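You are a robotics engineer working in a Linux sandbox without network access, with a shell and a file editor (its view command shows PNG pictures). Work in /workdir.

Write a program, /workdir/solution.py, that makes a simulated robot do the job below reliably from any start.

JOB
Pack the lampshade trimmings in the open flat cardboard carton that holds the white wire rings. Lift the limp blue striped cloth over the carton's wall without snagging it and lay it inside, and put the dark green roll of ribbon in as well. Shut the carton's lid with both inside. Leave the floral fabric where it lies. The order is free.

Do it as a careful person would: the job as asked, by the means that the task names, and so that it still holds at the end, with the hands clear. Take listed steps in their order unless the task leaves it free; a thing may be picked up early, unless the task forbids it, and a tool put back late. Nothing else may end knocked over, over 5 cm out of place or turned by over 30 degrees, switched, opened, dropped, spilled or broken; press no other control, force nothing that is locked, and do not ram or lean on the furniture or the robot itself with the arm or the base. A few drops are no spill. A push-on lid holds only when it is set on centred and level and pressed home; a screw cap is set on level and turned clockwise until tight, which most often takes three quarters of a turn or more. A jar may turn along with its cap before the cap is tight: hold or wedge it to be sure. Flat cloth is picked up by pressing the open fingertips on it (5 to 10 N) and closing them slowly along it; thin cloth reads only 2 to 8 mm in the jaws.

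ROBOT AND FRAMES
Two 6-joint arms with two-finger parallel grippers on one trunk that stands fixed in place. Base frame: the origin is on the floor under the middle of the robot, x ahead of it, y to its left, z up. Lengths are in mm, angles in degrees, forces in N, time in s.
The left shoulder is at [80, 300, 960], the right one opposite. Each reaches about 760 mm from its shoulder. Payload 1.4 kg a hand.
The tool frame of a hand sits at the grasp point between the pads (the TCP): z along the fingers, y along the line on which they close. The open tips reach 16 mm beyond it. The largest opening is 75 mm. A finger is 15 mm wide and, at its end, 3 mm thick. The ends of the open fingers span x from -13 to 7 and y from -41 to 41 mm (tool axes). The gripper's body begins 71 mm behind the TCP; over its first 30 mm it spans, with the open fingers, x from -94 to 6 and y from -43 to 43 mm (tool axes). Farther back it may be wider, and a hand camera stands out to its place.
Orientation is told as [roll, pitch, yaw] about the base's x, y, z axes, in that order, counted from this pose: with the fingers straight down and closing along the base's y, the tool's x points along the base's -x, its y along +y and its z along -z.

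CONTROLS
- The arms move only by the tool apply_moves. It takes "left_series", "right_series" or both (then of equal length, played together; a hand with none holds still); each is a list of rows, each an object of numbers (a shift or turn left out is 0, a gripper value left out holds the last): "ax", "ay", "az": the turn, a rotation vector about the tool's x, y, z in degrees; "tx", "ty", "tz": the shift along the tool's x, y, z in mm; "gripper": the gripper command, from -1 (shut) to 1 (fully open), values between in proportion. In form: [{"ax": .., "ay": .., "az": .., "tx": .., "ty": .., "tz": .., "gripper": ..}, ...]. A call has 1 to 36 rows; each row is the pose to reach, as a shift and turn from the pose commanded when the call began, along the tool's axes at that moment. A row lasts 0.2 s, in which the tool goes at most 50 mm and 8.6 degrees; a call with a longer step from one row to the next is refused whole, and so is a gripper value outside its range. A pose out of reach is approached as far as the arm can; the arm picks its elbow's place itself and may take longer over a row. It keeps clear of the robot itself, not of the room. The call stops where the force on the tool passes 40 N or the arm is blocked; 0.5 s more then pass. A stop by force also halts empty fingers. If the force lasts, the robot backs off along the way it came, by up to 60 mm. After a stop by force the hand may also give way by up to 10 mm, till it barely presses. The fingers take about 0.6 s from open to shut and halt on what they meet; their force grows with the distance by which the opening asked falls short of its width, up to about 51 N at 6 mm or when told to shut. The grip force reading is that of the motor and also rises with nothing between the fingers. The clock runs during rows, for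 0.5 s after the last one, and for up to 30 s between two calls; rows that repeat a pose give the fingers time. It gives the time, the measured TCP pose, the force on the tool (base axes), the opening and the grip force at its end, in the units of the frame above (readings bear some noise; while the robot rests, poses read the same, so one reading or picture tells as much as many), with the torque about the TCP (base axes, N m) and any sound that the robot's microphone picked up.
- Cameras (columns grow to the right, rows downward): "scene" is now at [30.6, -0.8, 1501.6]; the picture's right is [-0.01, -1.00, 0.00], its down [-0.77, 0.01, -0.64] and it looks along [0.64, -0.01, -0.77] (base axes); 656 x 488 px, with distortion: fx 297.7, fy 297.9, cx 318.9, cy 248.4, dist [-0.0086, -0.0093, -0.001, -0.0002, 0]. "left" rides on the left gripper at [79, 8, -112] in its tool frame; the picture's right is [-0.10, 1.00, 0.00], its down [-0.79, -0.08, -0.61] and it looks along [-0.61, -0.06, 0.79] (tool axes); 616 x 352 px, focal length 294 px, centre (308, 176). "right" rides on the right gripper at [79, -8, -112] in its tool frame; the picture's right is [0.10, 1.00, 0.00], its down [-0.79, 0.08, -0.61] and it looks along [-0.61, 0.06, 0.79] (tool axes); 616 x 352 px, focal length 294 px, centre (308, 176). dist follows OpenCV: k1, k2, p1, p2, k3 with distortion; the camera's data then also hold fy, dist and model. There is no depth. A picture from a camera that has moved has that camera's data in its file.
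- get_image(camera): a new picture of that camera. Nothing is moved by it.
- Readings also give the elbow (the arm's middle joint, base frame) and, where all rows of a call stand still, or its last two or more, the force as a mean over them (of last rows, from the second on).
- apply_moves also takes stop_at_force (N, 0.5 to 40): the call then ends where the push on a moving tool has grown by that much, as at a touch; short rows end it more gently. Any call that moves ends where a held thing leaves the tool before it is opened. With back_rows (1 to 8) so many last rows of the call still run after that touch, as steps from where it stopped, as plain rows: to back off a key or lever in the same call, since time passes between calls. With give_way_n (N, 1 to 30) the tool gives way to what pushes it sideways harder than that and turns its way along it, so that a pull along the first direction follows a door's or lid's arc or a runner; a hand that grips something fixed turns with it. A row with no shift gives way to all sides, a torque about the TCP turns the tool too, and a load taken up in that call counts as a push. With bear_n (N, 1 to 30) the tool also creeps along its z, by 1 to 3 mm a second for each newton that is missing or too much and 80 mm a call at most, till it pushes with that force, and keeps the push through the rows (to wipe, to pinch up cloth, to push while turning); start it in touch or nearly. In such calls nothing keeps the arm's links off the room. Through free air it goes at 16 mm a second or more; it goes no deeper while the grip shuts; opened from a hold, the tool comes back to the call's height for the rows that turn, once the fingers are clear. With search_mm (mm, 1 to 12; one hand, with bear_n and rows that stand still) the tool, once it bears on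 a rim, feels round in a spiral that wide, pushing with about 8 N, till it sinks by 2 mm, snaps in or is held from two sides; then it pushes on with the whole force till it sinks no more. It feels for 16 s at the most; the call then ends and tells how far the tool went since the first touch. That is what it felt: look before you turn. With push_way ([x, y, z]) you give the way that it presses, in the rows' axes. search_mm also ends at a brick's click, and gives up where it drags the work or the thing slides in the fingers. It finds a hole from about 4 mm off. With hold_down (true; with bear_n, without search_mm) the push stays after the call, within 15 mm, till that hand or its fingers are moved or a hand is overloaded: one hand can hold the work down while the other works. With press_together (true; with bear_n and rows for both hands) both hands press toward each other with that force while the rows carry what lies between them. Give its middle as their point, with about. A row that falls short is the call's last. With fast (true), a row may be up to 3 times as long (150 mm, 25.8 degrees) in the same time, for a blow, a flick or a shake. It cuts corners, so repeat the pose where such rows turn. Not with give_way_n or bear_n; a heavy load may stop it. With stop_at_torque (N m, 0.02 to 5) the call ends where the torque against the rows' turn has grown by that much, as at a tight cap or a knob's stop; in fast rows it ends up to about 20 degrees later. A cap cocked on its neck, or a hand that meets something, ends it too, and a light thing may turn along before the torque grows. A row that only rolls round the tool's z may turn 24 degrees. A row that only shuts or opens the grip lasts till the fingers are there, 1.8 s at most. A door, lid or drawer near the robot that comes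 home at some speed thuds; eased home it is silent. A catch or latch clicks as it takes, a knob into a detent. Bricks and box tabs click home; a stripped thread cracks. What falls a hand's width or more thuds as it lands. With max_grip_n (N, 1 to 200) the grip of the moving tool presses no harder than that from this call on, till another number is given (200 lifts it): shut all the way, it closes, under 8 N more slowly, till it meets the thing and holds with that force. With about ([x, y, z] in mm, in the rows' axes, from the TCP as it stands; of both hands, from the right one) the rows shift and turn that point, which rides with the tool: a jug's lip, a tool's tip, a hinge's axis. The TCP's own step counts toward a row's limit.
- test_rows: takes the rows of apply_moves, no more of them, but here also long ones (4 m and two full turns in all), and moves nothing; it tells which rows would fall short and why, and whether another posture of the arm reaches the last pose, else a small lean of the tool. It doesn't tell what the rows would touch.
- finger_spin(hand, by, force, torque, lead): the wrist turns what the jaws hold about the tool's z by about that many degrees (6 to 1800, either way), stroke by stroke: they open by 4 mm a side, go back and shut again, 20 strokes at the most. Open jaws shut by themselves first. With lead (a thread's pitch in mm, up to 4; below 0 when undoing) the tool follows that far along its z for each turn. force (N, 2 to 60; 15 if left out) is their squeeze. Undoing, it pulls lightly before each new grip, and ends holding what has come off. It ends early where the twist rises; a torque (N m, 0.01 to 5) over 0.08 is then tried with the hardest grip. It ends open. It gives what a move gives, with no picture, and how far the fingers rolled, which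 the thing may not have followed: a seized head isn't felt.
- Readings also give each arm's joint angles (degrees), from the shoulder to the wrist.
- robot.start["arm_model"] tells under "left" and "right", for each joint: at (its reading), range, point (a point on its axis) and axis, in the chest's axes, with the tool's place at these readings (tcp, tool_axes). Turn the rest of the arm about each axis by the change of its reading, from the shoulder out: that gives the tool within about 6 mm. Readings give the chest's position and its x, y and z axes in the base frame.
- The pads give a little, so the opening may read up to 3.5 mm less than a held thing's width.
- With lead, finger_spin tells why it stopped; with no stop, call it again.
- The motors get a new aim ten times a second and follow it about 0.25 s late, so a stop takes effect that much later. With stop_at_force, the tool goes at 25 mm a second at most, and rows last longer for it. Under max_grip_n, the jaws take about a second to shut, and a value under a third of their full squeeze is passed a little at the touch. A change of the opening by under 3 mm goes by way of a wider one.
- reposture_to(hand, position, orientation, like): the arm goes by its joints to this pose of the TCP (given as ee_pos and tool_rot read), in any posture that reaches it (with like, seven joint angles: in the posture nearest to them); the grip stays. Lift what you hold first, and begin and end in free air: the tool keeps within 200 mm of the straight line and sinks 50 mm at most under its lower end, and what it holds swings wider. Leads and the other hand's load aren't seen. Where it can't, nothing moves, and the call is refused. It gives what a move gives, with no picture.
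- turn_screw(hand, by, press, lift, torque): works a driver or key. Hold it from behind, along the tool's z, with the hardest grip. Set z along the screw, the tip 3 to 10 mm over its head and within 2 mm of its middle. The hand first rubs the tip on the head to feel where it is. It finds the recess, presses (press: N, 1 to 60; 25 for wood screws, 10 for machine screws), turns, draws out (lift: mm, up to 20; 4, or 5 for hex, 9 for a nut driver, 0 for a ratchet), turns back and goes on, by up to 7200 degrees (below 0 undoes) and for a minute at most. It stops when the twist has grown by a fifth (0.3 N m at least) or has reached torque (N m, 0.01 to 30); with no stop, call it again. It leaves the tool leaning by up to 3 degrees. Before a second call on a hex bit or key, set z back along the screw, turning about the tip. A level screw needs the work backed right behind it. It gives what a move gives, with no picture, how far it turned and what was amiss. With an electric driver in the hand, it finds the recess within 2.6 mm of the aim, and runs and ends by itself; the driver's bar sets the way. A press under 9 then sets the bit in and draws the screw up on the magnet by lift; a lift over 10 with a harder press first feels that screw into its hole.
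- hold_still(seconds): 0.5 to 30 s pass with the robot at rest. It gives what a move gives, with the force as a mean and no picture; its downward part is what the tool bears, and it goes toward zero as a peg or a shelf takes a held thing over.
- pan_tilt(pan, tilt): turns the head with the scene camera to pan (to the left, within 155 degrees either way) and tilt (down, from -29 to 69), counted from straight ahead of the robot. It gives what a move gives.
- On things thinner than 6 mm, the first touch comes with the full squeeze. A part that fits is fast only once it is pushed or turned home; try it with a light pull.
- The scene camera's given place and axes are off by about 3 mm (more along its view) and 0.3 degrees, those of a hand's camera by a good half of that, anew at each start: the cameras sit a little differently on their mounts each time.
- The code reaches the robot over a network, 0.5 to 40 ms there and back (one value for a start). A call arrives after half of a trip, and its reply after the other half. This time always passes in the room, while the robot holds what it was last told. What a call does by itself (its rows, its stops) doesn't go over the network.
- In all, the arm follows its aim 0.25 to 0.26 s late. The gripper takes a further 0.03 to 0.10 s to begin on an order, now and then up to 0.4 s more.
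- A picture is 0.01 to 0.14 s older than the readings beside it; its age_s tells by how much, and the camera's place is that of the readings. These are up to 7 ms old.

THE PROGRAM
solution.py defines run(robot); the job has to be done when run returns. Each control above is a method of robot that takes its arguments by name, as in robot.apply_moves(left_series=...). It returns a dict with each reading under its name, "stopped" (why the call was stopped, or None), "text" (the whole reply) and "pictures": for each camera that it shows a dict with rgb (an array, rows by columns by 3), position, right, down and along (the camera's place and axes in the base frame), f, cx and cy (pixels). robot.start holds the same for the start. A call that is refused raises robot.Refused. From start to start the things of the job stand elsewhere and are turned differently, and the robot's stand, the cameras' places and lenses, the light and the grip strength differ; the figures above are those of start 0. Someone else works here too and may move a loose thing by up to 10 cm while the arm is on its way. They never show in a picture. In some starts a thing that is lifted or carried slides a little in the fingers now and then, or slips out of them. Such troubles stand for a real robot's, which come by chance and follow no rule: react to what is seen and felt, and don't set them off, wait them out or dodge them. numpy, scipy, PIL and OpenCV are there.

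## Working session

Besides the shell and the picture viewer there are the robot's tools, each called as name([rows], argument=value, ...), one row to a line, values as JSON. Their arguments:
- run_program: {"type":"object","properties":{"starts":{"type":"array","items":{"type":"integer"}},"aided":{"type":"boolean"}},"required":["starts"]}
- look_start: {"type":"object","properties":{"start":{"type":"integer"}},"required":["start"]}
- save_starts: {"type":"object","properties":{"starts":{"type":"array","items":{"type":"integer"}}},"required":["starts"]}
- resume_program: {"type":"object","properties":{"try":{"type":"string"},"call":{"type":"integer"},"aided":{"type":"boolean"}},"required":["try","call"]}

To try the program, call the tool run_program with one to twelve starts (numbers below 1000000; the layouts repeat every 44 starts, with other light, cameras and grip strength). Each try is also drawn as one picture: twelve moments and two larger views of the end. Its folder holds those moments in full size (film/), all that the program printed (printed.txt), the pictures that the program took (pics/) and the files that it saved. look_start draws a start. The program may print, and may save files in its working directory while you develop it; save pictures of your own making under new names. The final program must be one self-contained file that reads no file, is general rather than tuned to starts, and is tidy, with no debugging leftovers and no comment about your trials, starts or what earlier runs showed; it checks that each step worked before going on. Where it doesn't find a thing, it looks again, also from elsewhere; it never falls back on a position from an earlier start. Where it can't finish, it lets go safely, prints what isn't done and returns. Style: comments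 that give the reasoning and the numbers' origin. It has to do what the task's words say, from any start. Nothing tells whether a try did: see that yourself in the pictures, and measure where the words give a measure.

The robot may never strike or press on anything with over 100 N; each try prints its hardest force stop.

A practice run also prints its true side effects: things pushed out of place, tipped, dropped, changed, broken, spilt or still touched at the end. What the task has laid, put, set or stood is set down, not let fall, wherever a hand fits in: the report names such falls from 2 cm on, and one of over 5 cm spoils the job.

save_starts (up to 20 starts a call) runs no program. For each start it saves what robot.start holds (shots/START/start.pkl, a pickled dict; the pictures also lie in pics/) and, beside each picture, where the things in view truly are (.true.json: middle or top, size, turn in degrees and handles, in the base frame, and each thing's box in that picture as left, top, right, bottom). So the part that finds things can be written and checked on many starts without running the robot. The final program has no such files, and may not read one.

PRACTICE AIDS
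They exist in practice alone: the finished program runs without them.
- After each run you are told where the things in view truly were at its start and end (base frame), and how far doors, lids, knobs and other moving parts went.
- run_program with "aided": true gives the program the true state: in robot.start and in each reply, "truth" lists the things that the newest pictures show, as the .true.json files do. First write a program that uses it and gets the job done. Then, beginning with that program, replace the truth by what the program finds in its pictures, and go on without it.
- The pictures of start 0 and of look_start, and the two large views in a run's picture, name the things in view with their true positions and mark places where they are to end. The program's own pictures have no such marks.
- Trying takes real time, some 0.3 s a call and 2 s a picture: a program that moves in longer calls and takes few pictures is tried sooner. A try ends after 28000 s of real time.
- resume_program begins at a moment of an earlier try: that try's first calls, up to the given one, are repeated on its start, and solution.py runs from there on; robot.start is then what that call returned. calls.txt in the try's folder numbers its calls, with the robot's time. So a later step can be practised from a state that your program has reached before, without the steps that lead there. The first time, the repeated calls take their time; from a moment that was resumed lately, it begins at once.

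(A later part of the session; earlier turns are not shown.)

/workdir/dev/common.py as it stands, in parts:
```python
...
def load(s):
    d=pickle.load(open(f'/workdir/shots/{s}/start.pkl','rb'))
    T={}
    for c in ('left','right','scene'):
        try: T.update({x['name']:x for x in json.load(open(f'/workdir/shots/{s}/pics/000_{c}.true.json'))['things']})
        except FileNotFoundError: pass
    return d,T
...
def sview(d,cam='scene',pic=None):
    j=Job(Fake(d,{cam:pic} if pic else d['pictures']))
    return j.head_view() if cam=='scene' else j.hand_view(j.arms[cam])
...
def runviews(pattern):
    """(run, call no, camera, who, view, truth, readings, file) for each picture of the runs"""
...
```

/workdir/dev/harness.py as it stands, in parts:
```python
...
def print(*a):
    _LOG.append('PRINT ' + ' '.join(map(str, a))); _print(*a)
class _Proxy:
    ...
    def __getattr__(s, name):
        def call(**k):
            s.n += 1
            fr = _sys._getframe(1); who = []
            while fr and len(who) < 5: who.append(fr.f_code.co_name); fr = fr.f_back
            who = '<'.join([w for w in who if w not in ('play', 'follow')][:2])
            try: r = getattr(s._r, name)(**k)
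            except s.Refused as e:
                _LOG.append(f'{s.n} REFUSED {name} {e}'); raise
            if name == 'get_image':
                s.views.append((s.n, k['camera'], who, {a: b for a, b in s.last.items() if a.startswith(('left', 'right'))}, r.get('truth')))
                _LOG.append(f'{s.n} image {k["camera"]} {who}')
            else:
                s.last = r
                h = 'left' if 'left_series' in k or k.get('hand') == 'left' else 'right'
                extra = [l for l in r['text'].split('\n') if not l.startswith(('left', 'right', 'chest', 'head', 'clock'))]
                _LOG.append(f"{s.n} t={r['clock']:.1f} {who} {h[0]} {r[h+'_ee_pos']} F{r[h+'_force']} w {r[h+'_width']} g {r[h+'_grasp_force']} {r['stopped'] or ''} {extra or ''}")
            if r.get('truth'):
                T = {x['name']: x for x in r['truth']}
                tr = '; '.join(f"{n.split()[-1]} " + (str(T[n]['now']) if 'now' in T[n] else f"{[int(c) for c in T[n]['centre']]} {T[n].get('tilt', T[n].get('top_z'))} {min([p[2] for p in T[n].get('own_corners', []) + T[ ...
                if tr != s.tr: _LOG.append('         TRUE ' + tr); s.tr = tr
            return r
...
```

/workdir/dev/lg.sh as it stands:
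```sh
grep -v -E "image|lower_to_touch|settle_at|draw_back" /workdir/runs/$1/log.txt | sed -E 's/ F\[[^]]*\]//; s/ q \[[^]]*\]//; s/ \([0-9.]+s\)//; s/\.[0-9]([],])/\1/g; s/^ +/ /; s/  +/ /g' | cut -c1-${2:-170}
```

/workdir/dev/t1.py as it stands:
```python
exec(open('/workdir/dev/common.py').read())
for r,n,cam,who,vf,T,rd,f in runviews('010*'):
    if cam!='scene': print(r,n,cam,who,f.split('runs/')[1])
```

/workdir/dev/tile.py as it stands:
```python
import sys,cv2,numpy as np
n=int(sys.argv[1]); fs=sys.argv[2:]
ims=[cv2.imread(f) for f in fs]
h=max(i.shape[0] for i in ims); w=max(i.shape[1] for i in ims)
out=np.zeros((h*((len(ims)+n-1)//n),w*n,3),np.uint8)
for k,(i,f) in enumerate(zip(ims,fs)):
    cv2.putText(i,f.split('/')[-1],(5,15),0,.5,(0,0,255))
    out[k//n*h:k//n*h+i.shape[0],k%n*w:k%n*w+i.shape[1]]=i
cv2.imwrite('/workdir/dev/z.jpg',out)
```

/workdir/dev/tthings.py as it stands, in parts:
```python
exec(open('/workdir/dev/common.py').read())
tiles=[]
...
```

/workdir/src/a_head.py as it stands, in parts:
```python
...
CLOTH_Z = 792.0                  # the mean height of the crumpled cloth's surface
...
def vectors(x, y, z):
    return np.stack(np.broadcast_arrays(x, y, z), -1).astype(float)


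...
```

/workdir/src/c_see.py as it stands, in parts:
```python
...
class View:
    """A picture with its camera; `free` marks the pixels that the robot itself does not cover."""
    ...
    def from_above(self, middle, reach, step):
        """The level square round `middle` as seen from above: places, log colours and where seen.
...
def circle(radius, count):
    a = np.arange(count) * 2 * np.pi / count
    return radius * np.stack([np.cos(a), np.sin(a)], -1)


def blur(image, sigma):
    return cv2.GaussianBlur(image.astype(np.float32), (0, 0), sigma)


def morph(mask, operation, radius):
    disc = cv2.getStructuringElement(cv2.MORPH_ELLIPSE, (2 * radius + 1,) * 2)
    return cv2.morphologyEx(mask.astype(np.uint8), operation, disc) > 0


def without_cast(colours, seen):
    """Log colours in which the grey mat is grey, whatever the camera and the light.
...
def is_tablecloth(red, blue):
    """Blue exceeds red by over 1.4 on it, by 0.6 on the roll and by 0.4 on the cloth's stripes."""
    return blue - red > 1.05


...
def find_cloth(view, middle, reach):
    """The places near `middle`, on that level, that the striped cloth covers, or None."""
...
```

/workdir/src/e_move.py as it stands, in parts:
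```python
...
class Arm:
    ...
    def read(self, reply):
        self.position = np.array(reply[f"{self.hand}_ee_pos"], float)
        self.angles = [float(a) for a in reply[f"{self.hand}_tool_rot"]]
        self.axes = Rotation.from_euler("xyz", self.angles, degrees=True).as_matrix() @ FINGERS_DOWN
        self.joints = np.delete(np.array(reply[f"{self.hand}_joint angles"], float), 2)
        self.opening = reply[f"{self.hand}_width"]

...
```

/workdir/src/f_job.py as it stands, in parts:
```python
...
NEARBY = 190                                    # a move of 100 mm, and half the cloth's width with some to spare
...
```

```bash
cd /workdir && sed -n 20,50p runs/010_start48/log.txt | cut -c1-220; python3 dev/t1.py | grep -E "010/(48|64|79)" | awk '{print $2,$4,$5}' | sed 's/010_start//; s/.pics//' | tr '\n' ';'; cat runs/010_start48/printed.txt | tail -5; ls runs/010_start48
```

```text
      plan_put: right cost 6.1 end [565.  34. 780.] lean 32 q [33. 69. 45. 33. 86. -9.] (0.5s)
      plan_put: right cost 6.3 end [565.  35. 779.] lean 32 q [ 33.  70.  44.  34.  85. -10.] (0.5s)
9 t=26.4 travel<enter r [267.4, 58.5, 915.2] F[-2.6, -5.0, -1.2] w 74.8 g 0.0  
10 image right hand_view<roll_top
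      find_roll: [263.0, 152.0, 801.0] (0.1s)
11 t=28.2 grip_roll<pick_up r [268.3, 150.5, 846.2] F[-2.4, -5.7, -0.1] w 74.8 g 0.1  
12 image right hand_view<roll_top
      find_roll: [265.0, 153.0, 801.0] (0.1s)
13 t=29.0 shift<settle_at r [267.9, 158.3, 834.3] F[-0.6, -2.4, 2.6] w 74.8 g 0.0  
14 t=29.7 shift<settle_at r [263.3, 150.6, 821.9] F[1.2, 1.5, 0.1] w 74.8 g 0.0  
15 t=30.4 shift<settle_at r [263.9, 152.1, 825.4] F[-3.5, -7.2, -0.5] w 74.8 g 0.0  
16 image right hand_view<roll_top
      find_roll: [266.0, 153.0, 801.0] (0.1s)
17 t=31.2 shift<settle_at r [265.6, 153.2, 829.1] F[-0.9, -3.6, -0.5] w 74.8 g 0.0  
18 image right hand_view<roll_top
      find_roll: [266.0, 153.0, 801.0] (0.0s)
19 t=32.6 shift<grip_roll r [266.2, 157.4, 803.9] F[0.5, -0.4, 1.9] w 74.8 g 0.0  
20 t=33.3 shift<lower_to_touch r [266.9, 157.6, 798.9] F[0.4, 0.9, 1.2] w 74.8 g 0.1  
21 t=34.0 shift<lower_to_touch r [266.9, 157.9, 793.4] F[0.5, -0.9, 2.9] w 74.8 g 0.1  
22 t=34.7 shift<lower_to_touch r [267.3, 158.5, 791.8] F[0.9, 0.2, 4.5] w 74.8 g 0.0  
23 t=35.5 shift<lower_to_touch r [267.4, 158.6, 791.2] F[-1.3, -3.4, 5.8] w 74.8 g 0.0  
24 t=36.2 shift<grip_roll r [267.6, 158.4, 792.1] F[1.3, 2.3, 2.8] w 74.8 g 0.2  
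25 t=37.6 set_opening<grip_roll r [268.6, 158.2, 792.0] F[-0.6, 0.4, 1.4] w 62.6 g 59.2  
         TRUE roll [270, 153, 786] 0 ; rag [448, 240, 788] 821.0 773.0; carton [624, 49, 798] 0 ; lid 105.1
26 t=40.0 withdraw<pick_up r [267.2, 151.6, 896.6] F[-0.5, -0.4, -3.2] w 58.4 g 58.8  
         TRUE roll [268, 147, 866] 18 ; rag [448, 240, 788] 821.0 773.0; carton [624, 49, 798] 0 ; lid 105.1
27 image scene head_view<see_carton_again
      fit_carton: carton 620 54 yaw 44.0 lid 104.5 (2.0s)
28 t=46.1 travel<enter r [336.1, 85.1, 1170.3] F[-1.1, -2.4, -2.0] w 0.0 g 45.3 stopped in row 12 (right hand): the held thing left the tool; the commanded pose is now the measured one ['heard: thud', 'stopped in row 12 
         TRUE roll [417, -34, 774] 0 ; rag [448, 240, 788] 821.0 773.0; carton [624, 49, 798] 0 ; lid 105.1
PRINT Trying again: stopped in row 12 (right hand): the held thing left the tool; the commanded pose is now the measured one
10 roll_top 48/012_right.png;12 roll_top 48/014_right.png;16 roll_top 48/018_right.png;18 roll_top 48/020_right.png;34 roll_top 48/040_right.png;36 roll_top 48/042_right.png;40 roll_top 48/046_right.png;43 roll_top 48/050_right.png;73 grip_cloth 48/085_left.png;79 grip_cloth 48/092_left.png;85 grip_cloth 48/099_left.png;91 grip_cloth 48/106_left.png;97 grip_cloth 48/113_left.png;103 grip_cloth 48/120_left.png;109 grip_cloth 48/127_left.png;115 grip_cloth 48/133_left.png;10 roll_top 64/012_right.png;12 roll_top 64/014_right.png;16 roll_top 64/018_right.png;22 roll_top 64/026_right.png;24 roll_top 64/028_right.png;28 roll_top 64/032_right.png;30 roll_top 64/034_right.png;56 grip_cloth 64/064_right.png;62 grip_cloth 64/072_right.png;68 grip_cloth 64/078_right.png;74 grip_cloth 64/085_right.png;80 grip_cloth 64/092_right.png;86 grip_cloth 64/099_right.png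;92 grip_cloth 64/106_right.png;98 grip_cloth 64/113_right.png;10 roll_top 79/012_right.png;16 roll_top 79/020_right.png;22 roll_top 79/028_right.png;28 roll_top 79/035_right.png;34 roll_top 79/043_right.png;36 roll_top 79/045_right.png;42 roll_top 79/053_right.png;44 roll_top 79/055_right.png;48 roll_top 79/059_right.png;76 grip_cloth 79/090_left.png;93 grip_cloth 79/109_right.png;110 grip_cloth 79/127_right.png;Trying again: the cloth is no longer where it was
Trying again: the cloth is no longer where it was
Trying again: the cloth is no longer where it was
Trying again: the cloth is no longer where it was
Not done: lay the striped cloth in, shut the lid
calls.txt
film
film.png
log.txt
pics
printed.txt
solution.py
views.pkl
```

```bash
cd /workdir/runs && python3 ../dev/tile.py 2 010_start48/pics/085_left.png 010_start64/pics/064_right.png 010_start79/pics/012_right.png 010_start79/pics/045_right.png 010_start64/pics/018_right.png 010_start79/pics/090_left.png; grep -n -B8 "no longer" 010_start79/log.txt | grep -E "find_|judge|PRINT|TRUE" | cut -c1-140;  grep -n -B8 "roll is no longer" 010_start64/log.txt | cut -c1-140
```

```text
24-      find_roll: [418.0, -12.0, 801.0] (0.1s)
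25:PRINT Trying again: the roll is no longer where it was
42-      find_roll: [418.0, -14.0, 801.0] (0.0s)
43:PRINT Trying again: the roll is no longer where it was
60-      find_roll: [418.0, -13.0, 801.0] (0.1s)
61:PRINT Trying again: the roll is no longer where it was
78-      find_roll: [418.0, -13.0, 801.0] (0.0s)
79:PRINT Trying again: the roll is no longer where it was
96-      find_roll: [417.0, -12.0, 801.0] (0.0s)
98-         TRUE roll [376, 67, 786] 0 ; rag [483, 134, 788] 821.0 773.0; carton [583, -148, 798] 0 ; lid 105.1
100-      find_roll: [385.0, 57.0, 801.0] (0.0s)
101:PRINT Trying again: the roll is no longer where it was
259-      judge_cloth: [427.0, -226.2, 792.0], False (0.0s)
265-      find_cloth: (703, 3) mean [ 550. -170.  792.] (0.0s)
266-      judge_cloth: [549.0, -170.2, 792.0], False (0.0s)
267:PRINT Trying again: the cloth is no longer where it was
28-         TRUE roll [421, -27, 786] 0 ; rag [554, 63, 788] 821.0 773.0; carton [628, -222, 798] 0 ; lid 105.1
29-      find_roll: [418.0, -22.0, 801.0] (0.1s)
30-13 t=30.9 shift<settle_at r [418.2, -20.0, 829.4] F[-5.8, -5.2, -0.1] w 74.8 g 0.0  
31-         TRUE roll [454, -50, 786] 0 ; rag [554, 63, 788] 821.0 773.0; carton [628, -222, 798] 0 ; lid 105.1
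32-14 t=31.6 shift<settle_at r [419.9, -19.8, 828.6] F[-4.8, -2.8, 0.8] w 74.8 g 0.0  
33-15 t=32.4 shift<settle_at r [415.1, -24.0, 820.8] F[3.9, 4.2, -0.2] w 74.8 g 0.1  
34-16 image right hand_view<roll_top
35-      find_roll: None (0.1s)
36:PRINT Trying again: the roll is no longer where it was
```

View /workdir/dev/z.jpg

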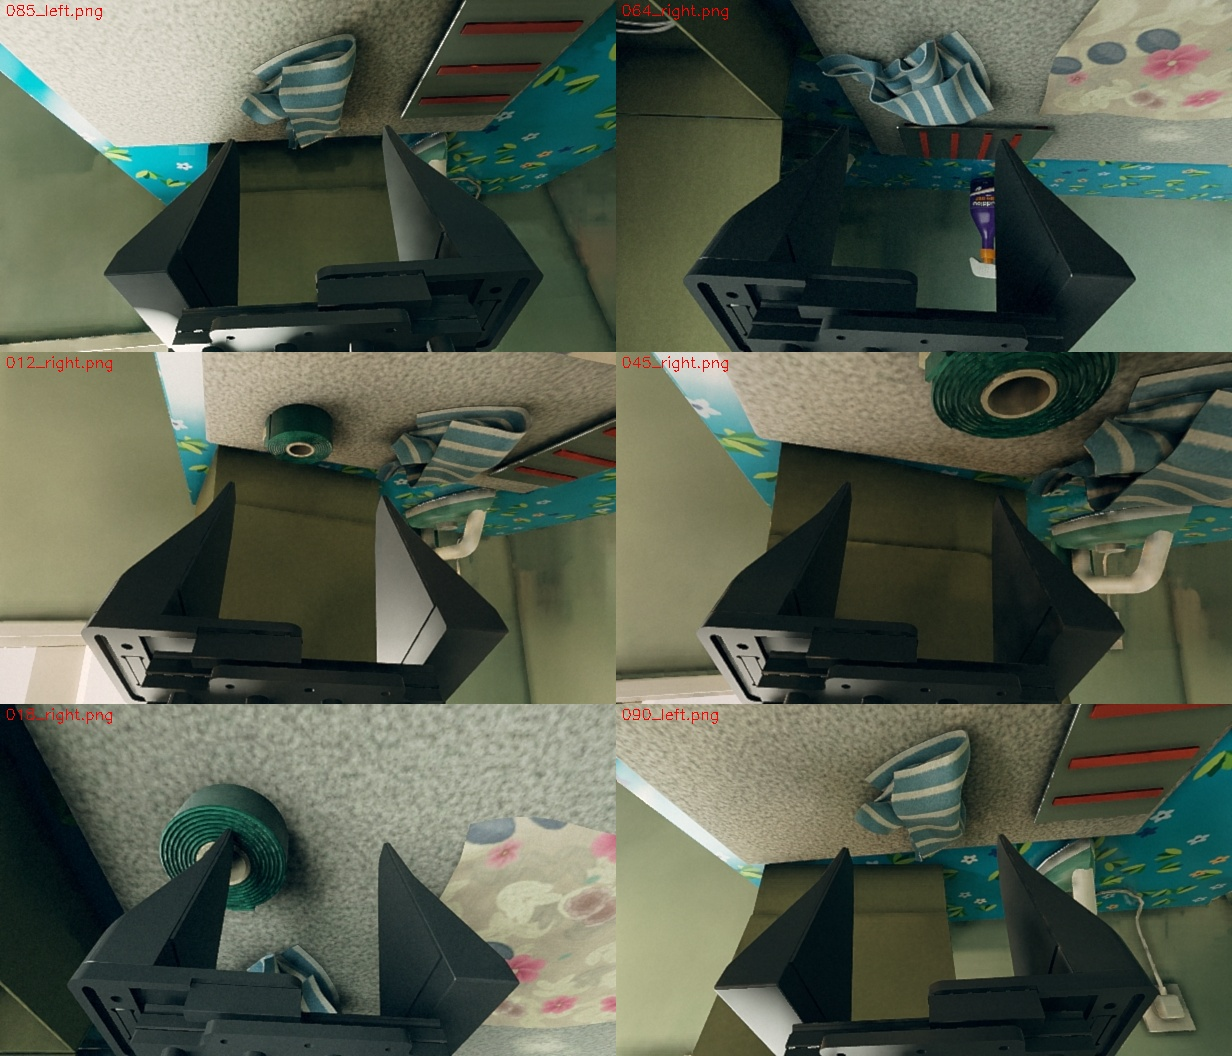

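```bash
cd /workdir && cat > dev/t1.py <<'E'
exec(open('/workdir/dev/common.py').read())
tiles=[];seenr={}
for r,n,cam,who,vf,T,rd,f in runviews('0[01][089]*'):
    if cam!='scene' and who=='grip_cloth':
        seenr[r]=seenr.get(r,0)+1
        if seenr[r]>1 and r in('010/48','010/64'): continue
        v=vf(); c=np.array(T['striped rag']['centre'],float); c[2]=CLOTH_Z
        places,col,seen=v.from_above(c,NEARBY,2)
        cc=without_cast(col,seen)
        red,green,blue=np.moveaxis(blur(cc,0.8),-1,0)
        near=np.linalg.norm(places-c,axis=-1)<35
        p=find_cloth(v,c,NEARBY)
        print(r,n,cam,'cast',(col-cc)[0,0].round(2),'b-r',np.percentile((blue-red)[near],[20,50,80]).round(2),'b-g',np.percentile((blue-green)[near],[20,50,80]).round(2),'g',np.percentile(green[near],[20,50]).round(1),None if p is None else (len(p),(p.mean(0)-c)[:2].round()))
        im=(np.exp(cc)-12).clip(0,255)*seen[...,None]
        if p is not None:
            m=np.zeros(seen.shape,np.uint8); ij=((p-places[0,0])[:,:2]/2).round().astype(int); m[ij[:,0],ij[:,1]]=1
            im[morph(m,cv2.MORPH_GRADIENT,1)&(m>0)]=[255,0,0]
        im=np.ascontiguousarray(im[::-1,::-1,::-1].astype(np.uint8)); cv2.putText(im,f'{r} {n}',(2,12),0,.4,(0,255,255)); tiles.append(im)
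while len(tiles)%6: tiles.append(tiles[0]*0)
cv2.imwrite('dev/z.jpg',np.vstack([np.hstack(tiles[i:i+6]) for i in range(0,len(tiles),6)]))
E
python3 dev/t1.py; sed -n 1,24p runs/010_start79/log.txt | grep -E "TRUE|find_roll|travel" | cut -c1-150; sh dev/lg.sh 010_start79 150 | grep -v plan_ | sed -n '/find_cloth/,$p' | head -50
```

```text
009/0 44 left cast [-0.04  0.   -0.08] b-r [0.13 0.31 0.37] b-g [0.07 0.11 0.13] g [5.1 5.2] (2035, array([-1., -7.]))
009/1 38 left cast [-0.07  0.   -0.06] b-r [0.1 0.3 0.4] b-g [0.06 0.11 0.14] g [5.  5.1] (2153, array([-8.,  4.]))
009/28 49 left cast [-0.05  0.   -0.15] b-r [0.14 0.37 0.48] b-g [0.04 0.11 0.14] g [4.7 4.8] (2102, array([-7.,  0.]))
009/28 66 right cast [-0.04  0.   -0.16] b-r [0.12 0.32 0.43] b-g [0.1  0.14 0.17] g [4.9 5. ] (2120, array([-1., -2.]))
009/33 79 left cast [-0.08  0.   -0.02] b-r [0.07 0.23 0.34] b-g [0.03 0.07 0.09] g [5.2 5.3] (2310, array([-7., -6.]))
009/33 97 right cast [-0.05  0.   -0.07] b-r [0.07 0.21 0.31] b-g [0.06 0.09 0.11] g [5.2 5.3] (1733, array([-2., -7.]))
010/48 73 left cast [ 0.    0.   -0.06] b-r [-0.03  0.18  0.41] b-g [-0.09 -0.03  0.05] g [4.5 4.7] None
010/50 42 left cast [-0.11  0.   -0.09] b-r [0.14 0.36 0.43] b-g [0.08 0.14 0.16] g [5.  5.1] (2179, array([-4., -7.]))
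010/64 56 right cast [-0.05  0.   -0.12] b-r [0.21 0.36 0.48] b-g [0.08 0.13 0.16] g [4.4 4.8] (4992, array([25., 40.]))
010/71 43 left cast [-0.07  0.   -0.05] b-r [0.08 0.26 0.35] b-g [0.02 0.06 0.08] g [5.  5.1] (1886, array([-7., -4.]))
010/76 44 left cast [-0.    0.   -0.12] b-r [0.1  0.3  0.38] b-g [0.06 0.1  0.12] g [5.  5.2] (2036, array([-3.,  6.]))
010/79 76 left cast [ 0.02  0.   -0.16] b-r [0.07 0.31 0.4 ] b-g [0.   0.07 0.1 ] g [4.7 4.8] (2079, array([-3., -8.]))
010/79 93 right cast [ 0.05  0.   -0.15] b-r [0.12 0.26 0.37] b-g [0.06 0.1  0.14] g [4.9 5.2] (1831, array([ 11., -21.]))
010/79 110 right cast [-0.06  0.   -0.13] b-r [-0.32 -0.24 -0.06] b-g [-0.22 -0.16 -0.02] g [4.  4.3] None
010/83 41 right cast [-0.07  0.   -0.1 ] b-r [0.15 0.26 0.4 ] b-g [0.05 0.09 0.12] g [4.8 5.1] (4017, array([25., 22.]))
         TRUE roll [395, 8, 786] 0 ; rag [483, 134, 788] 821.0 773.0; carton [583, -148, 798] 0 ; lid 105.1
      find_roll: [396.0, 10.0, 801.0] (0.2s)
9 t=29.6 travel<enter r [287.4, 71.9, 914.5] F[-1.4, -9.3, -1.4] w 74.6 g 0.1  
      find_roll: [418.0, -12.0, 801.0] (0.1s)
 find_cloth: (2428, 3) mean [484. 130. 792.]
 judge_cloth: [484, 130, 792], False
 find_bare_mat: (6, 3) mean [357. 121. 772.]
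75 t=171.2 travel<enter l [417, 198, 914] w 74.6 g 0.1 
 find_cloth: (2057, 3) mean [479. 126. 792.]
 judge_cloth: [478, 126, 792], False
77 t=173.9 grip_cloth<pick_up l [488, 130, 797] w 74.6 g 0.1 
 TRUE roll [507, -163, 781] 7 ; rag [482, 132, 786] 820.0 773.0; carton [583, -148, 798] 0 ; lid 105.1
 TRUE roll [507, -163, 781] 7 ; rag [482, 131, 786] 820.0 773.0; carton [583, -148, 798] 0 ; lid 105.1
80 t=182.4 set_opening<grip_cloth l [489, 121, 795] w 6.1 g 9.2 
 TRUE roll [507, -163, 781] 7 ; rag [486, 128, 788] 827.0 773.0; carton [583, -148, 798] 0 ; lid 105.1
81 t=185.3 withdraw<pick_up l [484, 130, 1006] w 5.8 g 8.4 
 TRUE roll [507, -163, 781] 7 ; rag [482, 135, 984] 1035.0 889.0; carton [583, -148, 798] 0 ; lid 105.1
 find_cloth: (579, 3) mean [582. 89. 927.]
 find_hang: 18.71
 fit_carton: carton 583 -145 yaw 36.4 lid 105.0
84 t=189.7 travel<enter l [314, 58, 1012] w 5.8 g 8.4 
 TRUE roll [507, -163, 781] 7 ; rag [312, 70, 991] 1040.0 906.0; carton [583, -148, 798] 0 ; lid 105.1
 fit_carton: carton 584 -144 yaw 36.8 lid 105.0
86 t=194.8 set_down<pack l [310, 55, 797] w 5.8 g 7.6 
 TRUE roll [507, -163, 781] 7 ; rag [311, 73, 789] 827.0 773.0; carton [583, -148, 798] 0 ; lid 105.1
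87 t=196.4 set_opening<release l [311, 55, 798] w 50.4 g 0.2 
 TRUE roll [507, -163, 781] 7 ; rag [309, 70, 787] 817.0 773.0; carton [583, -148, 798] 0 ; lid 105.1
88 t=199.3 withdraw<travel l [310, 61, 1012] w 50.4 g 0.0 
 TRUE roll [507, -163, 781] 7 ; rag [307, 71, 787] 815.0 773.0; carton [583, -148, 798] 0 ; lid 105.1
89 t=202.3 travel<park l [264, 429, 969] w 0.0 g 39.3 
 fit_carton: carton 583 -145 yaw 36.4 lid 105.0
 find_cloth: (2009, 3) mean [311. 63. 792.]
 judge_cloth: [310, 63, 792], False
92 t=210.1 travel<enter r [287, 34, 918] w 74.7 g 0.1 
 find_cloth: (1842, 3) mean [318. 50. 792.]
 judge_cloth: [318, 49, 792], False
94 t=212.4 grip_cloth<pick_up r [310, 67, 797] w 74.7 g 0.0 
 TRUE roll [507, -163, 781] 7 ; rag [308, 71, 780] 799.0 772.0; carton [583, -148, 798] 0 ; lid 105.1
97 t=221.3 set_opening<grip_cloth r [313, 69, 797] w 8.6 g 24.0 
 TRUE roll [507, -163, 781] 7 ; rag [311, 73, 783] 811.0 773.0; carton [583, -148, 798] 0 ; lid 105.1
98 t=224.3 withdraw<pick_up r [309, 63, 1007] w 8.0 g 20.7 
 TRUE roll [507, -163, 781] 7 ; rag [304, 75, 984] 1019.0 898.0; carton [583, -148, 798] 0 ; lid 105.1
 TRUE rag [304, 75, 984] 1019.0 898.0; carton [583, -148, 798] 0 ; lid 105.1
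 find_cloth: None
 find_hang: 0.00
 TRUE rag [304, 75, 984] 1020.0 899.0; carton [583, -148, 798] 0 ; lid 105.1
101 t=232.3 travel<enter r [596, -154, 1018] w 7.5 g 17.7 
 TRUE rag [601, -148, 1006] 1039.0 930.0; carton [583, -148, 798] 0 ; lid 105.1
 TRUE roll [507, -163, 781] 7 ; rag [601, -148, 1006] 1039.0 930.0; carton [583, -148, 798] 0 ; lid 105.1
 fit_carton: carton 583 -145 yaw 36.4 lid 105.0
103 t=237.4 set_down<pack r [597, -152, 804] w 7.4 g 17.0 
 TRUE roll [507, -163, 781] 7 ; rag [601, -150, 792] 823.0 764.0; carton [583, -148, 798] 0 ; lid 105.1
104 t=238.3 set_opening<release r [598, -151, 804] w 49.4 g 0.1 
 TRUE roll [507, -163, 781] 7 ; rag [606, -146, 783] 817.0 764.0; carton [583, -148, 798] 0 ; lid 105.1
```

View /workdir/dev/z.jpg

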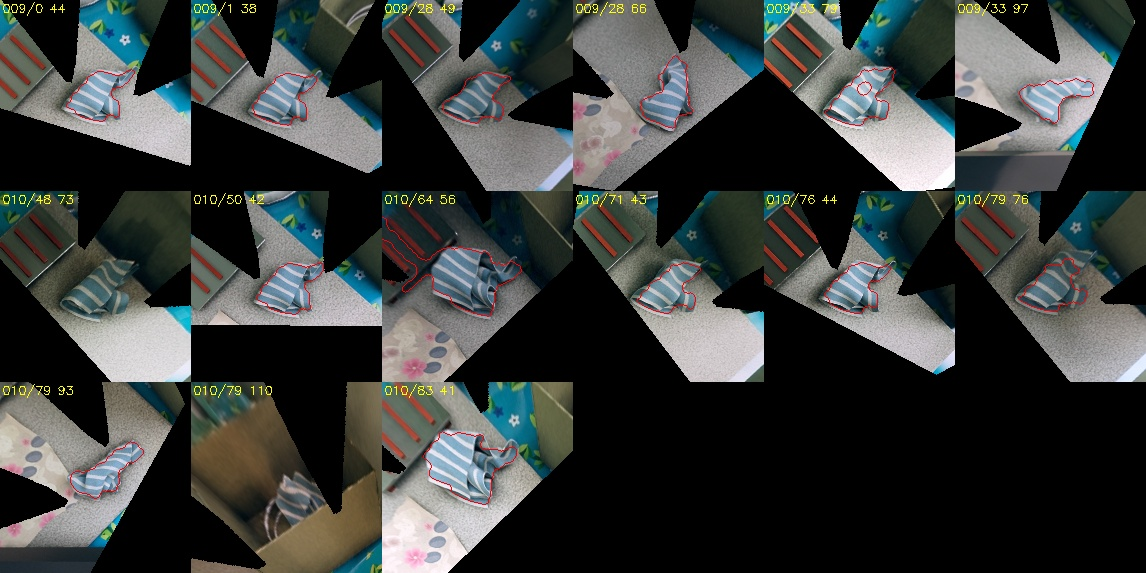

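```bash
cd /workdir && sh dev/lg.sh 010_start79 150 | grep -v plan_ | sed -n '/^104 t/,$p' | head -24; cat > dev/t2.py <<'E'
exec(open('/workdir/dev/common.py').read())
# collect every picture in which the cloth's true place is known, as a test set
S=[]
for r,n,cam,who,vf,T,rd,f in runviews('0[01][089]*'):
    if 'striped rag' not in T: continue
    c=np.array(T['striped rag']['centre'],float)
    S.append((r,n,cam,who,c.round(),T['ring carton lid']['now']))
for s in S:
    if s[3] in('views_of',): print(s)
E
python3 dev/t2.py | wc -l
```

```text
104 t=238.3 set_opening<release r [598, -151, 804] w 49.4 g 0.1 
 TRUE roll [507, -163, 781] 7 ; rag [606, -146, 783] 817.0 764.0; carton [583, -148, 798] 0 ; lid 105.1
105 t=241.0 withdraw<travel r [598, -153, 1008] w 49.4 g 0.0 
106 t=243.7 travel<park r [225, -298, 957] w 0.0 g 42.4 
 fit_carton: carton 585 -146 yaw 36.0 lid 105.5
 find_cloth: (755, 3) mean [ 438. -218. 792.]
 judge_cloth: [427, -226, 792], False
109 t=249.2 travel<enter r [344, -286, 914] w 75.0 g 0.0 
 find_cloth: (703, 3) mean [ 550. -170. 792.]
 judge_cloth: [549, -170, 792], False
PRINT Trying again: the cloth is no longer where it was
111 t=250.0 withdraw<travel r [344, -286, 914] w 75.0 g 0.1 
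112 t=251.9 travel<park r [223, -298, 955] w 0.0 g 42.5 
 fit_carton: carton 585 -146 yaw 36.0 lid 105.5
 find_cloth: (1224, 3) mean [ 580. -145. 792.]
 judge_cloth: [579, -144, 792], True
 fit_carton: carton 583 -145 yaw 36.4 lid 105.0
116 t=258.8 travel<enter l [415, 68, 1012] w 0.0 g 38.8 
 fit_carton: carton 586 -146 yaw 36.0 lid 105.5
118 t=264.8 shut_lid<carry_out l [579, -147, 980] w 0.0 g 39.3 
 TRUE roll [507, -163, 781] 7 ; rag [606, -146, 783] 817.0 764.0; carton [583, -148, 798] 0 ; lid 38.6
119 t=268.3 withdraw<travel l [419, 64, 1007] w 0.0 g 39.3 
 TRUE roll [507, -163, 781] 7 ; rag [606, -146, 783] 817.0 764.0; carton [583, -148, 798] 0 ; lid 37.9
120 t=271.2 travel<park l [263, 430, 968] w 0.0 g 39.4 
69
```

```bash
cd /workdir && cat > dev/mkset.py <<'E'
exec(open('/workdir/dev/common.py').read())
# test set for the cloth detector: (name, kind, rgb view, true centre, carton)
S=[]
def true_carton(T):
    c=T['ring carton']; return c['centre'][:2]
def pack(v): return dict(v.__dict__,rgb=v.rgb.astype(np.uint8),free=v.free.astype(np.uint8))
for s in sorted(int(p.split('/')[-1]) for p in glob.glob('/workdir/shots/*')):
    try: d,T=load(s)
    except FileNotFoundError: continue
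    if 'striped rag' in T: S.append((f's{s}','start',pack(sview(d)),np.array(T['striped rag']['centre'],float),true_carton(T)))
cnt={}
for r,n,cam,who,vf,T,rd,f in runviews('0*'):
    if 'striped rag' not in T or r<'008': continue
    c=np.array(T['striped rag']['centre'],float)
    if c[2]>820 or T['ring carton lid']['now']<100: continue
    if who not in('views_of','grip_cloth'): continue
    inside=np.linalg.norm(c[:2]-true_carton(T))<120
    key=(r,cam,tuple((c//30).tolist())); cnt[key]=cnt.get(key,0)+1
    if cnt[key]>(2 if inside else 1): continue
    S.append((f'{r}:{n}',('in' if inside else 'out')+('' if cam=='scene' else '_hand'),pack(vf()),c,true_carton(T)))
pickle.dump(S,open('/workdir/dev/clothset.pkl','wb'))
import collections; print(collections.Counter(s[1] for s in S))
E
python3 dev/mkset.py; cat > dev/t3.py <<'E'
exec(open('/workdir/dev/common.py').read())
S=pickle.load(open('/workdir/dev/clothset.pkl','rb'))
def mk(d):
    v=View.__new__(View); v.__dict__.update(d); v.rgb=v.rgb.astype(np.float32); v.free=v.free.astype(np.float32); return v
tiles=[]
for name,kind,d,c,_ in S:
    if kind=='in' or name in('s0','s4','s13','s20','s27','s35','s11'):
        v=mk(d); c=c.copy(); c[2]=CLOTH_Z
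        places,col,seen=v.from_above(c,95,1)
        im=(np.exp(col)-12).clip(0,255)*seen[...,None]
        im=np.ascontiguousarray(im[::-1,::-1,::-1].astype(np.uint8)); cv2.putText(im,name,(2,12),0,.4,(0,255,255)); tiles.append(im)
while len(tiles)%6: tiles.append(tiles[0]*0)
cv2.imwrite('dev/z.jpg',np.vstack([np.hstack(tiles[i:i+6]) for i in range(0,len(tiles),6)]),[1,95])
E
python3 dev/t3.py
```

```text
Counter({'start': 48, 'out_hand': 15, 'out': 14, 'in': 8, 'in_hand': 3})
```

View /workdir/dev/z.jpg

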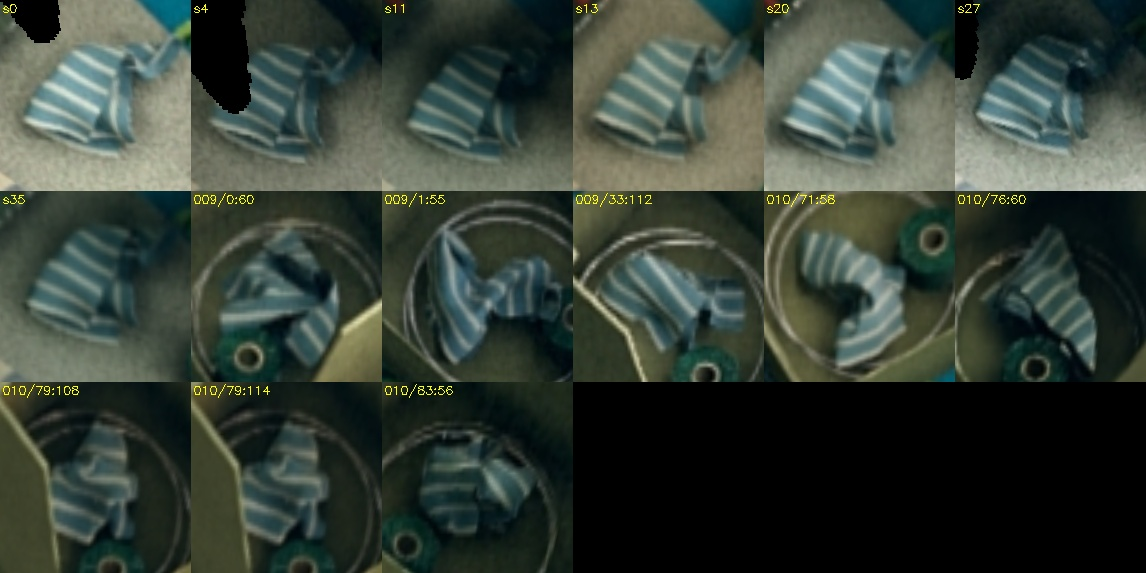

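```bash
cd /workdir && cat > dev/newcloth.py <<'E'
def shifted(image, offset):
    move = np.float32([[1, 0, -offset[0]], [0, 1, -offset[1]]])
    return cv2.warpAffine(image, move, image.shape[1::-1], borderMode=cv2.BORDER_REPLICATE)

def stripe_map(view, middle, reach):
    places, colours, seen = view.from_above(middle, reach, 2)
    colours = blur(without_cast(colours, seen), 0.6)
    red, green, blue = np.moveaxis(colours, -1, 0)
    usable = ~morph(morph(is_tablecloth(red, blue), cv2.MORPH_OPEN, 1) | ~seen, cv2.MORPH_DILATE, 4)
    best = 0
    for ray in circle(1, 16)[:8]:
        across = 4.5 * np.array([-ray[1], ray[0]])
        line = sum(shifted(colours, k * ray) for k in (-3, -1.5, 0, 1.5, 3)) / 5
        ev = []
        for side in (across, -across):
            band = shifted(line, side)
            dr, dg, db = np.moveaxis(line - band, -1, 0)
            ev += [dg, 1.5 * (dr - db), 4 * (dg - db) + 0.15, band[..., 2] - band[..., 0]]
        best = np.maximum(best, np.minimum.reduce(ev))
    return places, best * usable, colours
E
cat > dev/t3.py <<'E'
exec(open('/workdir/dev/common.py').read()); exec(open('/workdir/dev/newcloth.py').read())
S=pickle.load(open('/workdir/dev/clothset.pkl','rb'))
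def mk(d):
    v=View.__new__(View); v.__dict__.update(d); v.rgb=v.rgb.astype(np.float32); v.free=v.free.astype(np.float32); return v
tiles=[];R=[]
for name,kind,d,c,_ in S:
    v=mk(d); c=c.copy(); c[2]=CLOTH_Z
    mid,reach=(c,260) if 'hand' in kind else (vectors(450,0,CLOTH_Z),450)
    places,m,col=stripe_map(v,mid,reach)
    dens=blur(m>0.1,10)
    dist=np.linalg.norm(places-c,axis=-1)
    a,b=dens[dist<70].max(),dens[dist>120].max()
    R.append((a/b,name,kind,a,b,places[dist>120][dens[dist>120].argmax()]-c))
    if name in sys.argv[1:]:
        im=(np.exp(col)-12).clip(0,255); im[m>0.1]=[255,0,0]
        im=cv2.resize(np.ascontiguousarray(im[::-1,::-1,::-1].astype(np.uint8)),(451,451)); cv2.putText(im,name,(2,12),0,.4,(0,255,255)); tiles.append(im)
for r in sorted(R,key=lambda r:r[0])[:14]: print('%.1f %s %s %.2f %.2f'%r[:5],r[5][:2])
print('min true',sorted(round(float(r[3]),2) for r in R)[:10],'max false',sorted(round(float(r[4]),2) for r in R)[-10:])
if tiles:
    while len(tiles)%3: tiles.append(tiles[0]*0)
    cv2.imwrite('dev/z.jpg',np.vstack([np.hstack(tiles[i:i+3]) for i in range(0,len(tiles),3)]),[1,95])
E
python3 dev/t3.py s0 010/79:108 010/83:56 010/48:73 010/64:56 010/79:110
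```

```text
0.5 009/28:42 out_hand 0.02 0.03 [  48. -110.]
0.6 s40 start 0.11 0.18 [ 175. -325.]
0.9 s6 start 0.10 0.11 [-183. -428.]
1.0 009/33:95 out 0.12 0.13 [  -2. -267.]
1.2 009/0:60 in 0.17 0.14 [-305.  -93.]
1.3 009/33:112 in 0.16 0.12 [-312. -102.]
1.4 s12 start 0.22 0.16 [-141. -369.]
1.5 009/28:83 in_hand 0.20 0.14 [-114.  -38.]
1.5 010/71:58 in 0.13 0.09 [-61. 125.]
1.5 s24 start 0.21 0.14 [ 205. -419.]
1.6 s19 start 0.28 0.18 [-123. -350.]
1.6 010/83:8 out 0.27 0.17 [200. 387.]
1.6 s46 start 0.24 0.15 [-139. -334.]
1.6 009/28:64 out 0.21 0.13 [ -55. -266.]
min true [0.02, 0.1, 0.11, 0.12, 0.13, 0.15, 0.16, 0.17, 0.17, 0.18] max false [0.16, 0.16, 0.16, 0.16, 0.16, 0.16, 0.17, 0.17, 0.18, 0.18]
```

View /workdir/dev/z.jpg

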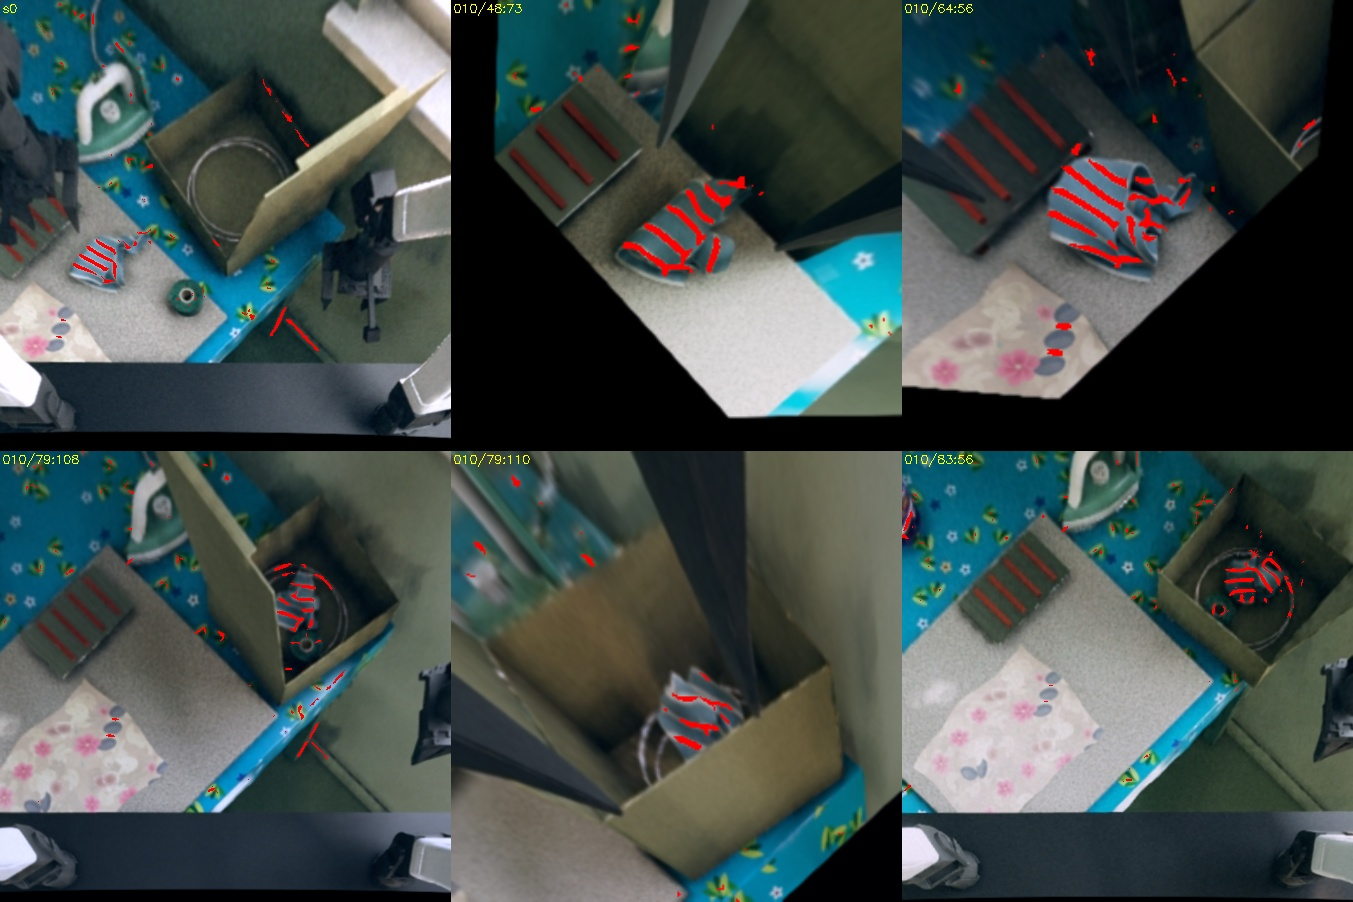

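```bash
cd /workdir && cat > dev/newcloth.py <<'E'
def shifted(image, offset):
    move = np.float32([[1, 0, -offset[0]], [0, 1, -offset[1]]])
    return cv2.warpAffine(image, move, image.shape[1::-1], borderMode=cv2.BORDER_REPLICATE)

def stripe_map(view, middle, reach):
    places, colours, seen = view.from_above(middle, reach, 2)
    colours = blur(without_cast(colours, seen), 0.6)
    usable = morph(seen, cv2.MORPH_ERODE, 3)
    lines, repeated = False, False
    for ray in circle(1, 16)[:8]:
        across = np.array([-ray[1], ray[0]])
        line = sum(shifted(colours, k * ray) for k in (-3, -1.5, 0, 1.5, 3)) / 5
        found = usable & (line[..., 2] - line[..., 1] > -PAR[0])
        for side in (across, -across):
            band = shifted(line, 4.5 * side)
            red, green, blue = np.moveaxis(band, -1, 0)
            dr, dg, db = np.moveaxis(line - band, -1, 0)
            found &= (dg > PAR[1]) & (dr - db > PAR[2]) & (dg - db > -PAR[3]) & (db > PAR[4]*dg) & (blue - red > PAR[5]) & (blue - green > -PAR[6]) & (blue-red<PAR[7])
        wide = morph(found, cv2.MORPH_DILATE, 2).astype(np.float32)
        beside = sum(shifted(wide, k * across) for k in (-12, -9, 9, 12)) > 0
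        lines, repeated = lines | found, repeated | (found & beside)
    return places, lines, repeated, colours
E
cat > dev/t3.py <<'E'
exec(open('/workdir/dev/common.py').read()); exec(open('/workdir/dev/newcloth.py').read())
PAR=eval(sys.argv[1])
S=pickle.load(open('/workdir/dev/clothset.pkl','rb'))
def mk(d):
    v=View.__new__(View); v.__dict__.update(d); v.rgb=v.rgb.astype(np.float32); v.free=v.free.astype(np.float32); return v
tiles=[];R=[]
for name,kind,d,c,_ in S:
    v=mk(d); c=c.copy(); c[2]=CLOTH_Z
    mid,reach=(c,260) if 'hand' in kind else (vectors(450,0,CLOTH_Z),450)
    t=time.time(); places,l,m,col=stripe_map(v,mid,reach); t=time.time()-t
    dens=cv2.boxFilter(m.astype(np.float32),-1,(41,41),normalize=False)
    dist=np.linalg.norm(places-c,axis=-1)
    dens2=cv2.boxFilter((m&(dist>110)).astype(np.float32),-1,(41,41),normalize=False)
    a,b=dens[dist<70].max(),dens2.max()
    im=(np.exp(col)-12).clip(0,255); im[l]=[255,255,0]; im[m]=[255,0,0]
    im=cv2.resize(np.ascontiguousarray(im[::-1,::-1,::-1].astype(np.uint8)),(451,451)); cv2.putText(im,name,(2,12),0,.4,(0,255,255))
    R.append((a/(b+1),name,kind,a,b,places.reshape(-1,3)[dens2.argmax()]-c,im))
for r in sorted(R,key=lambda r:r[0])[:8]: print('%.1f %s %s %.0f %.0f'%r[:5],r[5][:2])
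print('min true',sorted(round(float(r[3])) for r in R)[:12],'max false',sorted(round(float(r[4])) for r in R)[-12:],t)
tiles=[r[6] for r in sorted(R,key=lambda r:r[3])[:3]+sorted(R,key=lambda r:-r[4])[:3]]
cv2.imwrite('dev/z.jpg',np.vstack([np.hstack(tiles[i:i+3]) for i in range(0,len(tiles),3)]),[1,95])
E
python3 dev/t3.py "[.2,.08,.05,.02,.3,.08,.05,1.0]"
```

```text
0.8 s40 start 117 151 [ 145. -319.]
0.9 s6 start 34 35 [-175. -438.]
3.9 009/33:95 out 197 50 [ -14. -279.]
4.0 009/33:112 in 184 45 [-330. -116.]
4.7 s44 start 435 92 [-127. -376.]
5.2 010/64:8 out 476 90 [ 128. -291.]
5.3 s26 start 489 92 [ 223. -290.]
5.6 s30 start 469 83 [  49. -252.]
min true [8, 34, 117, 162, 184, 197, 236, 248, 254, 260, 271, 273] max false [50, 53, 59, 59, 62, 63, 74, 83, 90, 92, 92, 151] 0.15839481353759766
```

View /workdir/dev/z.jpg

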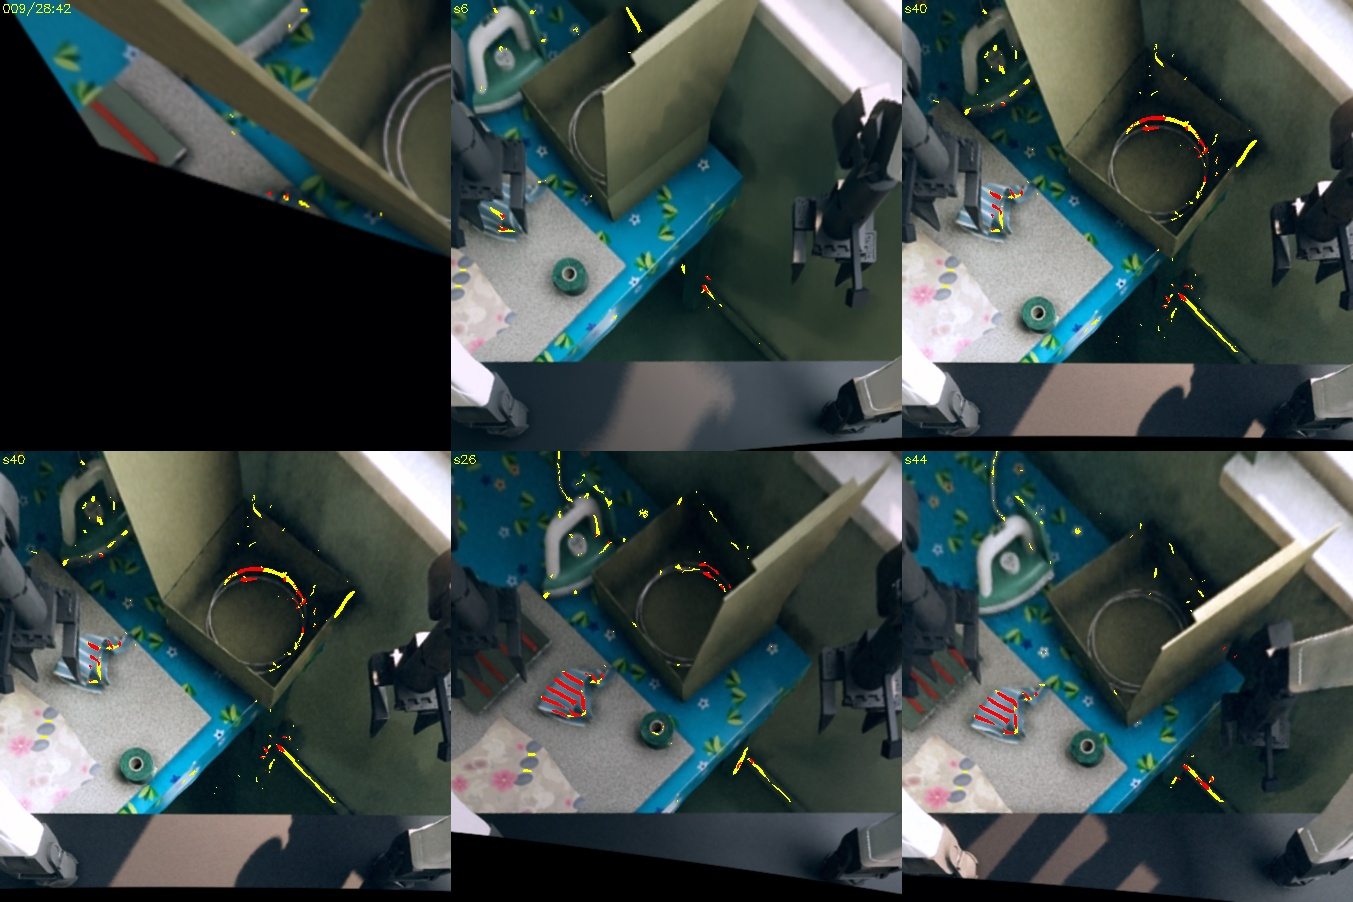

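```bash
cd /workdir && sed -i 's/ & (blue-red<PAR\[7\])/ \& (blue-red<PAR[7]) \& (green>PAR[8])/' dev/newcloth.py && export OMP_NUM_THREADS=1 && for p in "[.2,.08,.05,.02,.3,.08,.05,1.0,3.6]" "[.2,.08,.05,.02,.3,.08,.05,1.0,3.8]" "[.2,.06,.04,.02,.3,.08,.05,1.0,3.7]" "[.2,.06,.04,1,.3,.08,.05,1.0,3.7]" "[1,.06,.04,1,.3,.08,.05,1.0,3.7]" "[1,.06,.04,1,.5,.08,.05,1.0,3.7]" "[1,.06,.04,1,.3,0,.1,1.0,3.7]"; do echo $p; python3 dev/t3.py "$p" | tail -1; done
```

```text
[.2,.08,.05,.02,.3,.08,.05,1.0,3.6]
min true [8, 34, 117, 162, 184, 197, 219, 236, 237, 254, 258, 260] max false [38, 38, 44, 44, 44, 45, 45, 46, 49, 61, 69, 76] 0.2476487159729004
[.2,.08,.05,.02,.3,.08,.05,1.0,3.8]
min true [8, 34, 117, 159, 184, 197, 210, 215, 236, 242, 254, 260] max false [20, 23, 24, 24, 26, 28, 30, 33, 38, 39, 46, 46] 0.21902871131896973
[.2,.06,.04,.02,.3,.08,.05,1.0,3.7]
min true [13, 42, 135, 170, 202, 231, 236, 252, 283, 284, 294, 299] max false [44, 44, 48, 49, 51, 52, 55, 57, 57, 61, 65, 90] 0.22109508514404297
[.2,.06,.04,1,.3,.08,.05,1.0,3.7]
min true [14, 42, 137, 175, 229, 252, 265, 289, 294, 298, 300, 300] max false [61, 62, 62, 65, 65, 67, 77, 80, 90, 132, 139, 177] 0.15369009971618652
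[1,.06,.04,1,.3,.08,.05,1.0,3.7]
min true [14, 42, 137, 175, 229, 252, 265, 289, 294, 298, 300, 300] max false [61, 62, 62, 65, 65, 67, 77, 80, 90, 132, 139, 177] 0.21121716499328613
[1,.06,.04,1,.5,.08,.05,1.0,3.7]
min true [3, 32, 133, 146, 203, 214, 242, 246, 251, 254, 276, 287] max false [57, 60, 60, 60, 62, 65, 66, 74, 75, 131, 136, 172] 0.1486804485321045
[1,.06,.04,1,.3,0,.1,1.0,3.7]
min true [14, 42, 137, 188, 245, 252, 272, 294, 298, 300, 300, 312] max false [196, 197, 216, 217, 218, 234, 234, 235, 240, 251, 253, 259] 0.3529689311981201
```

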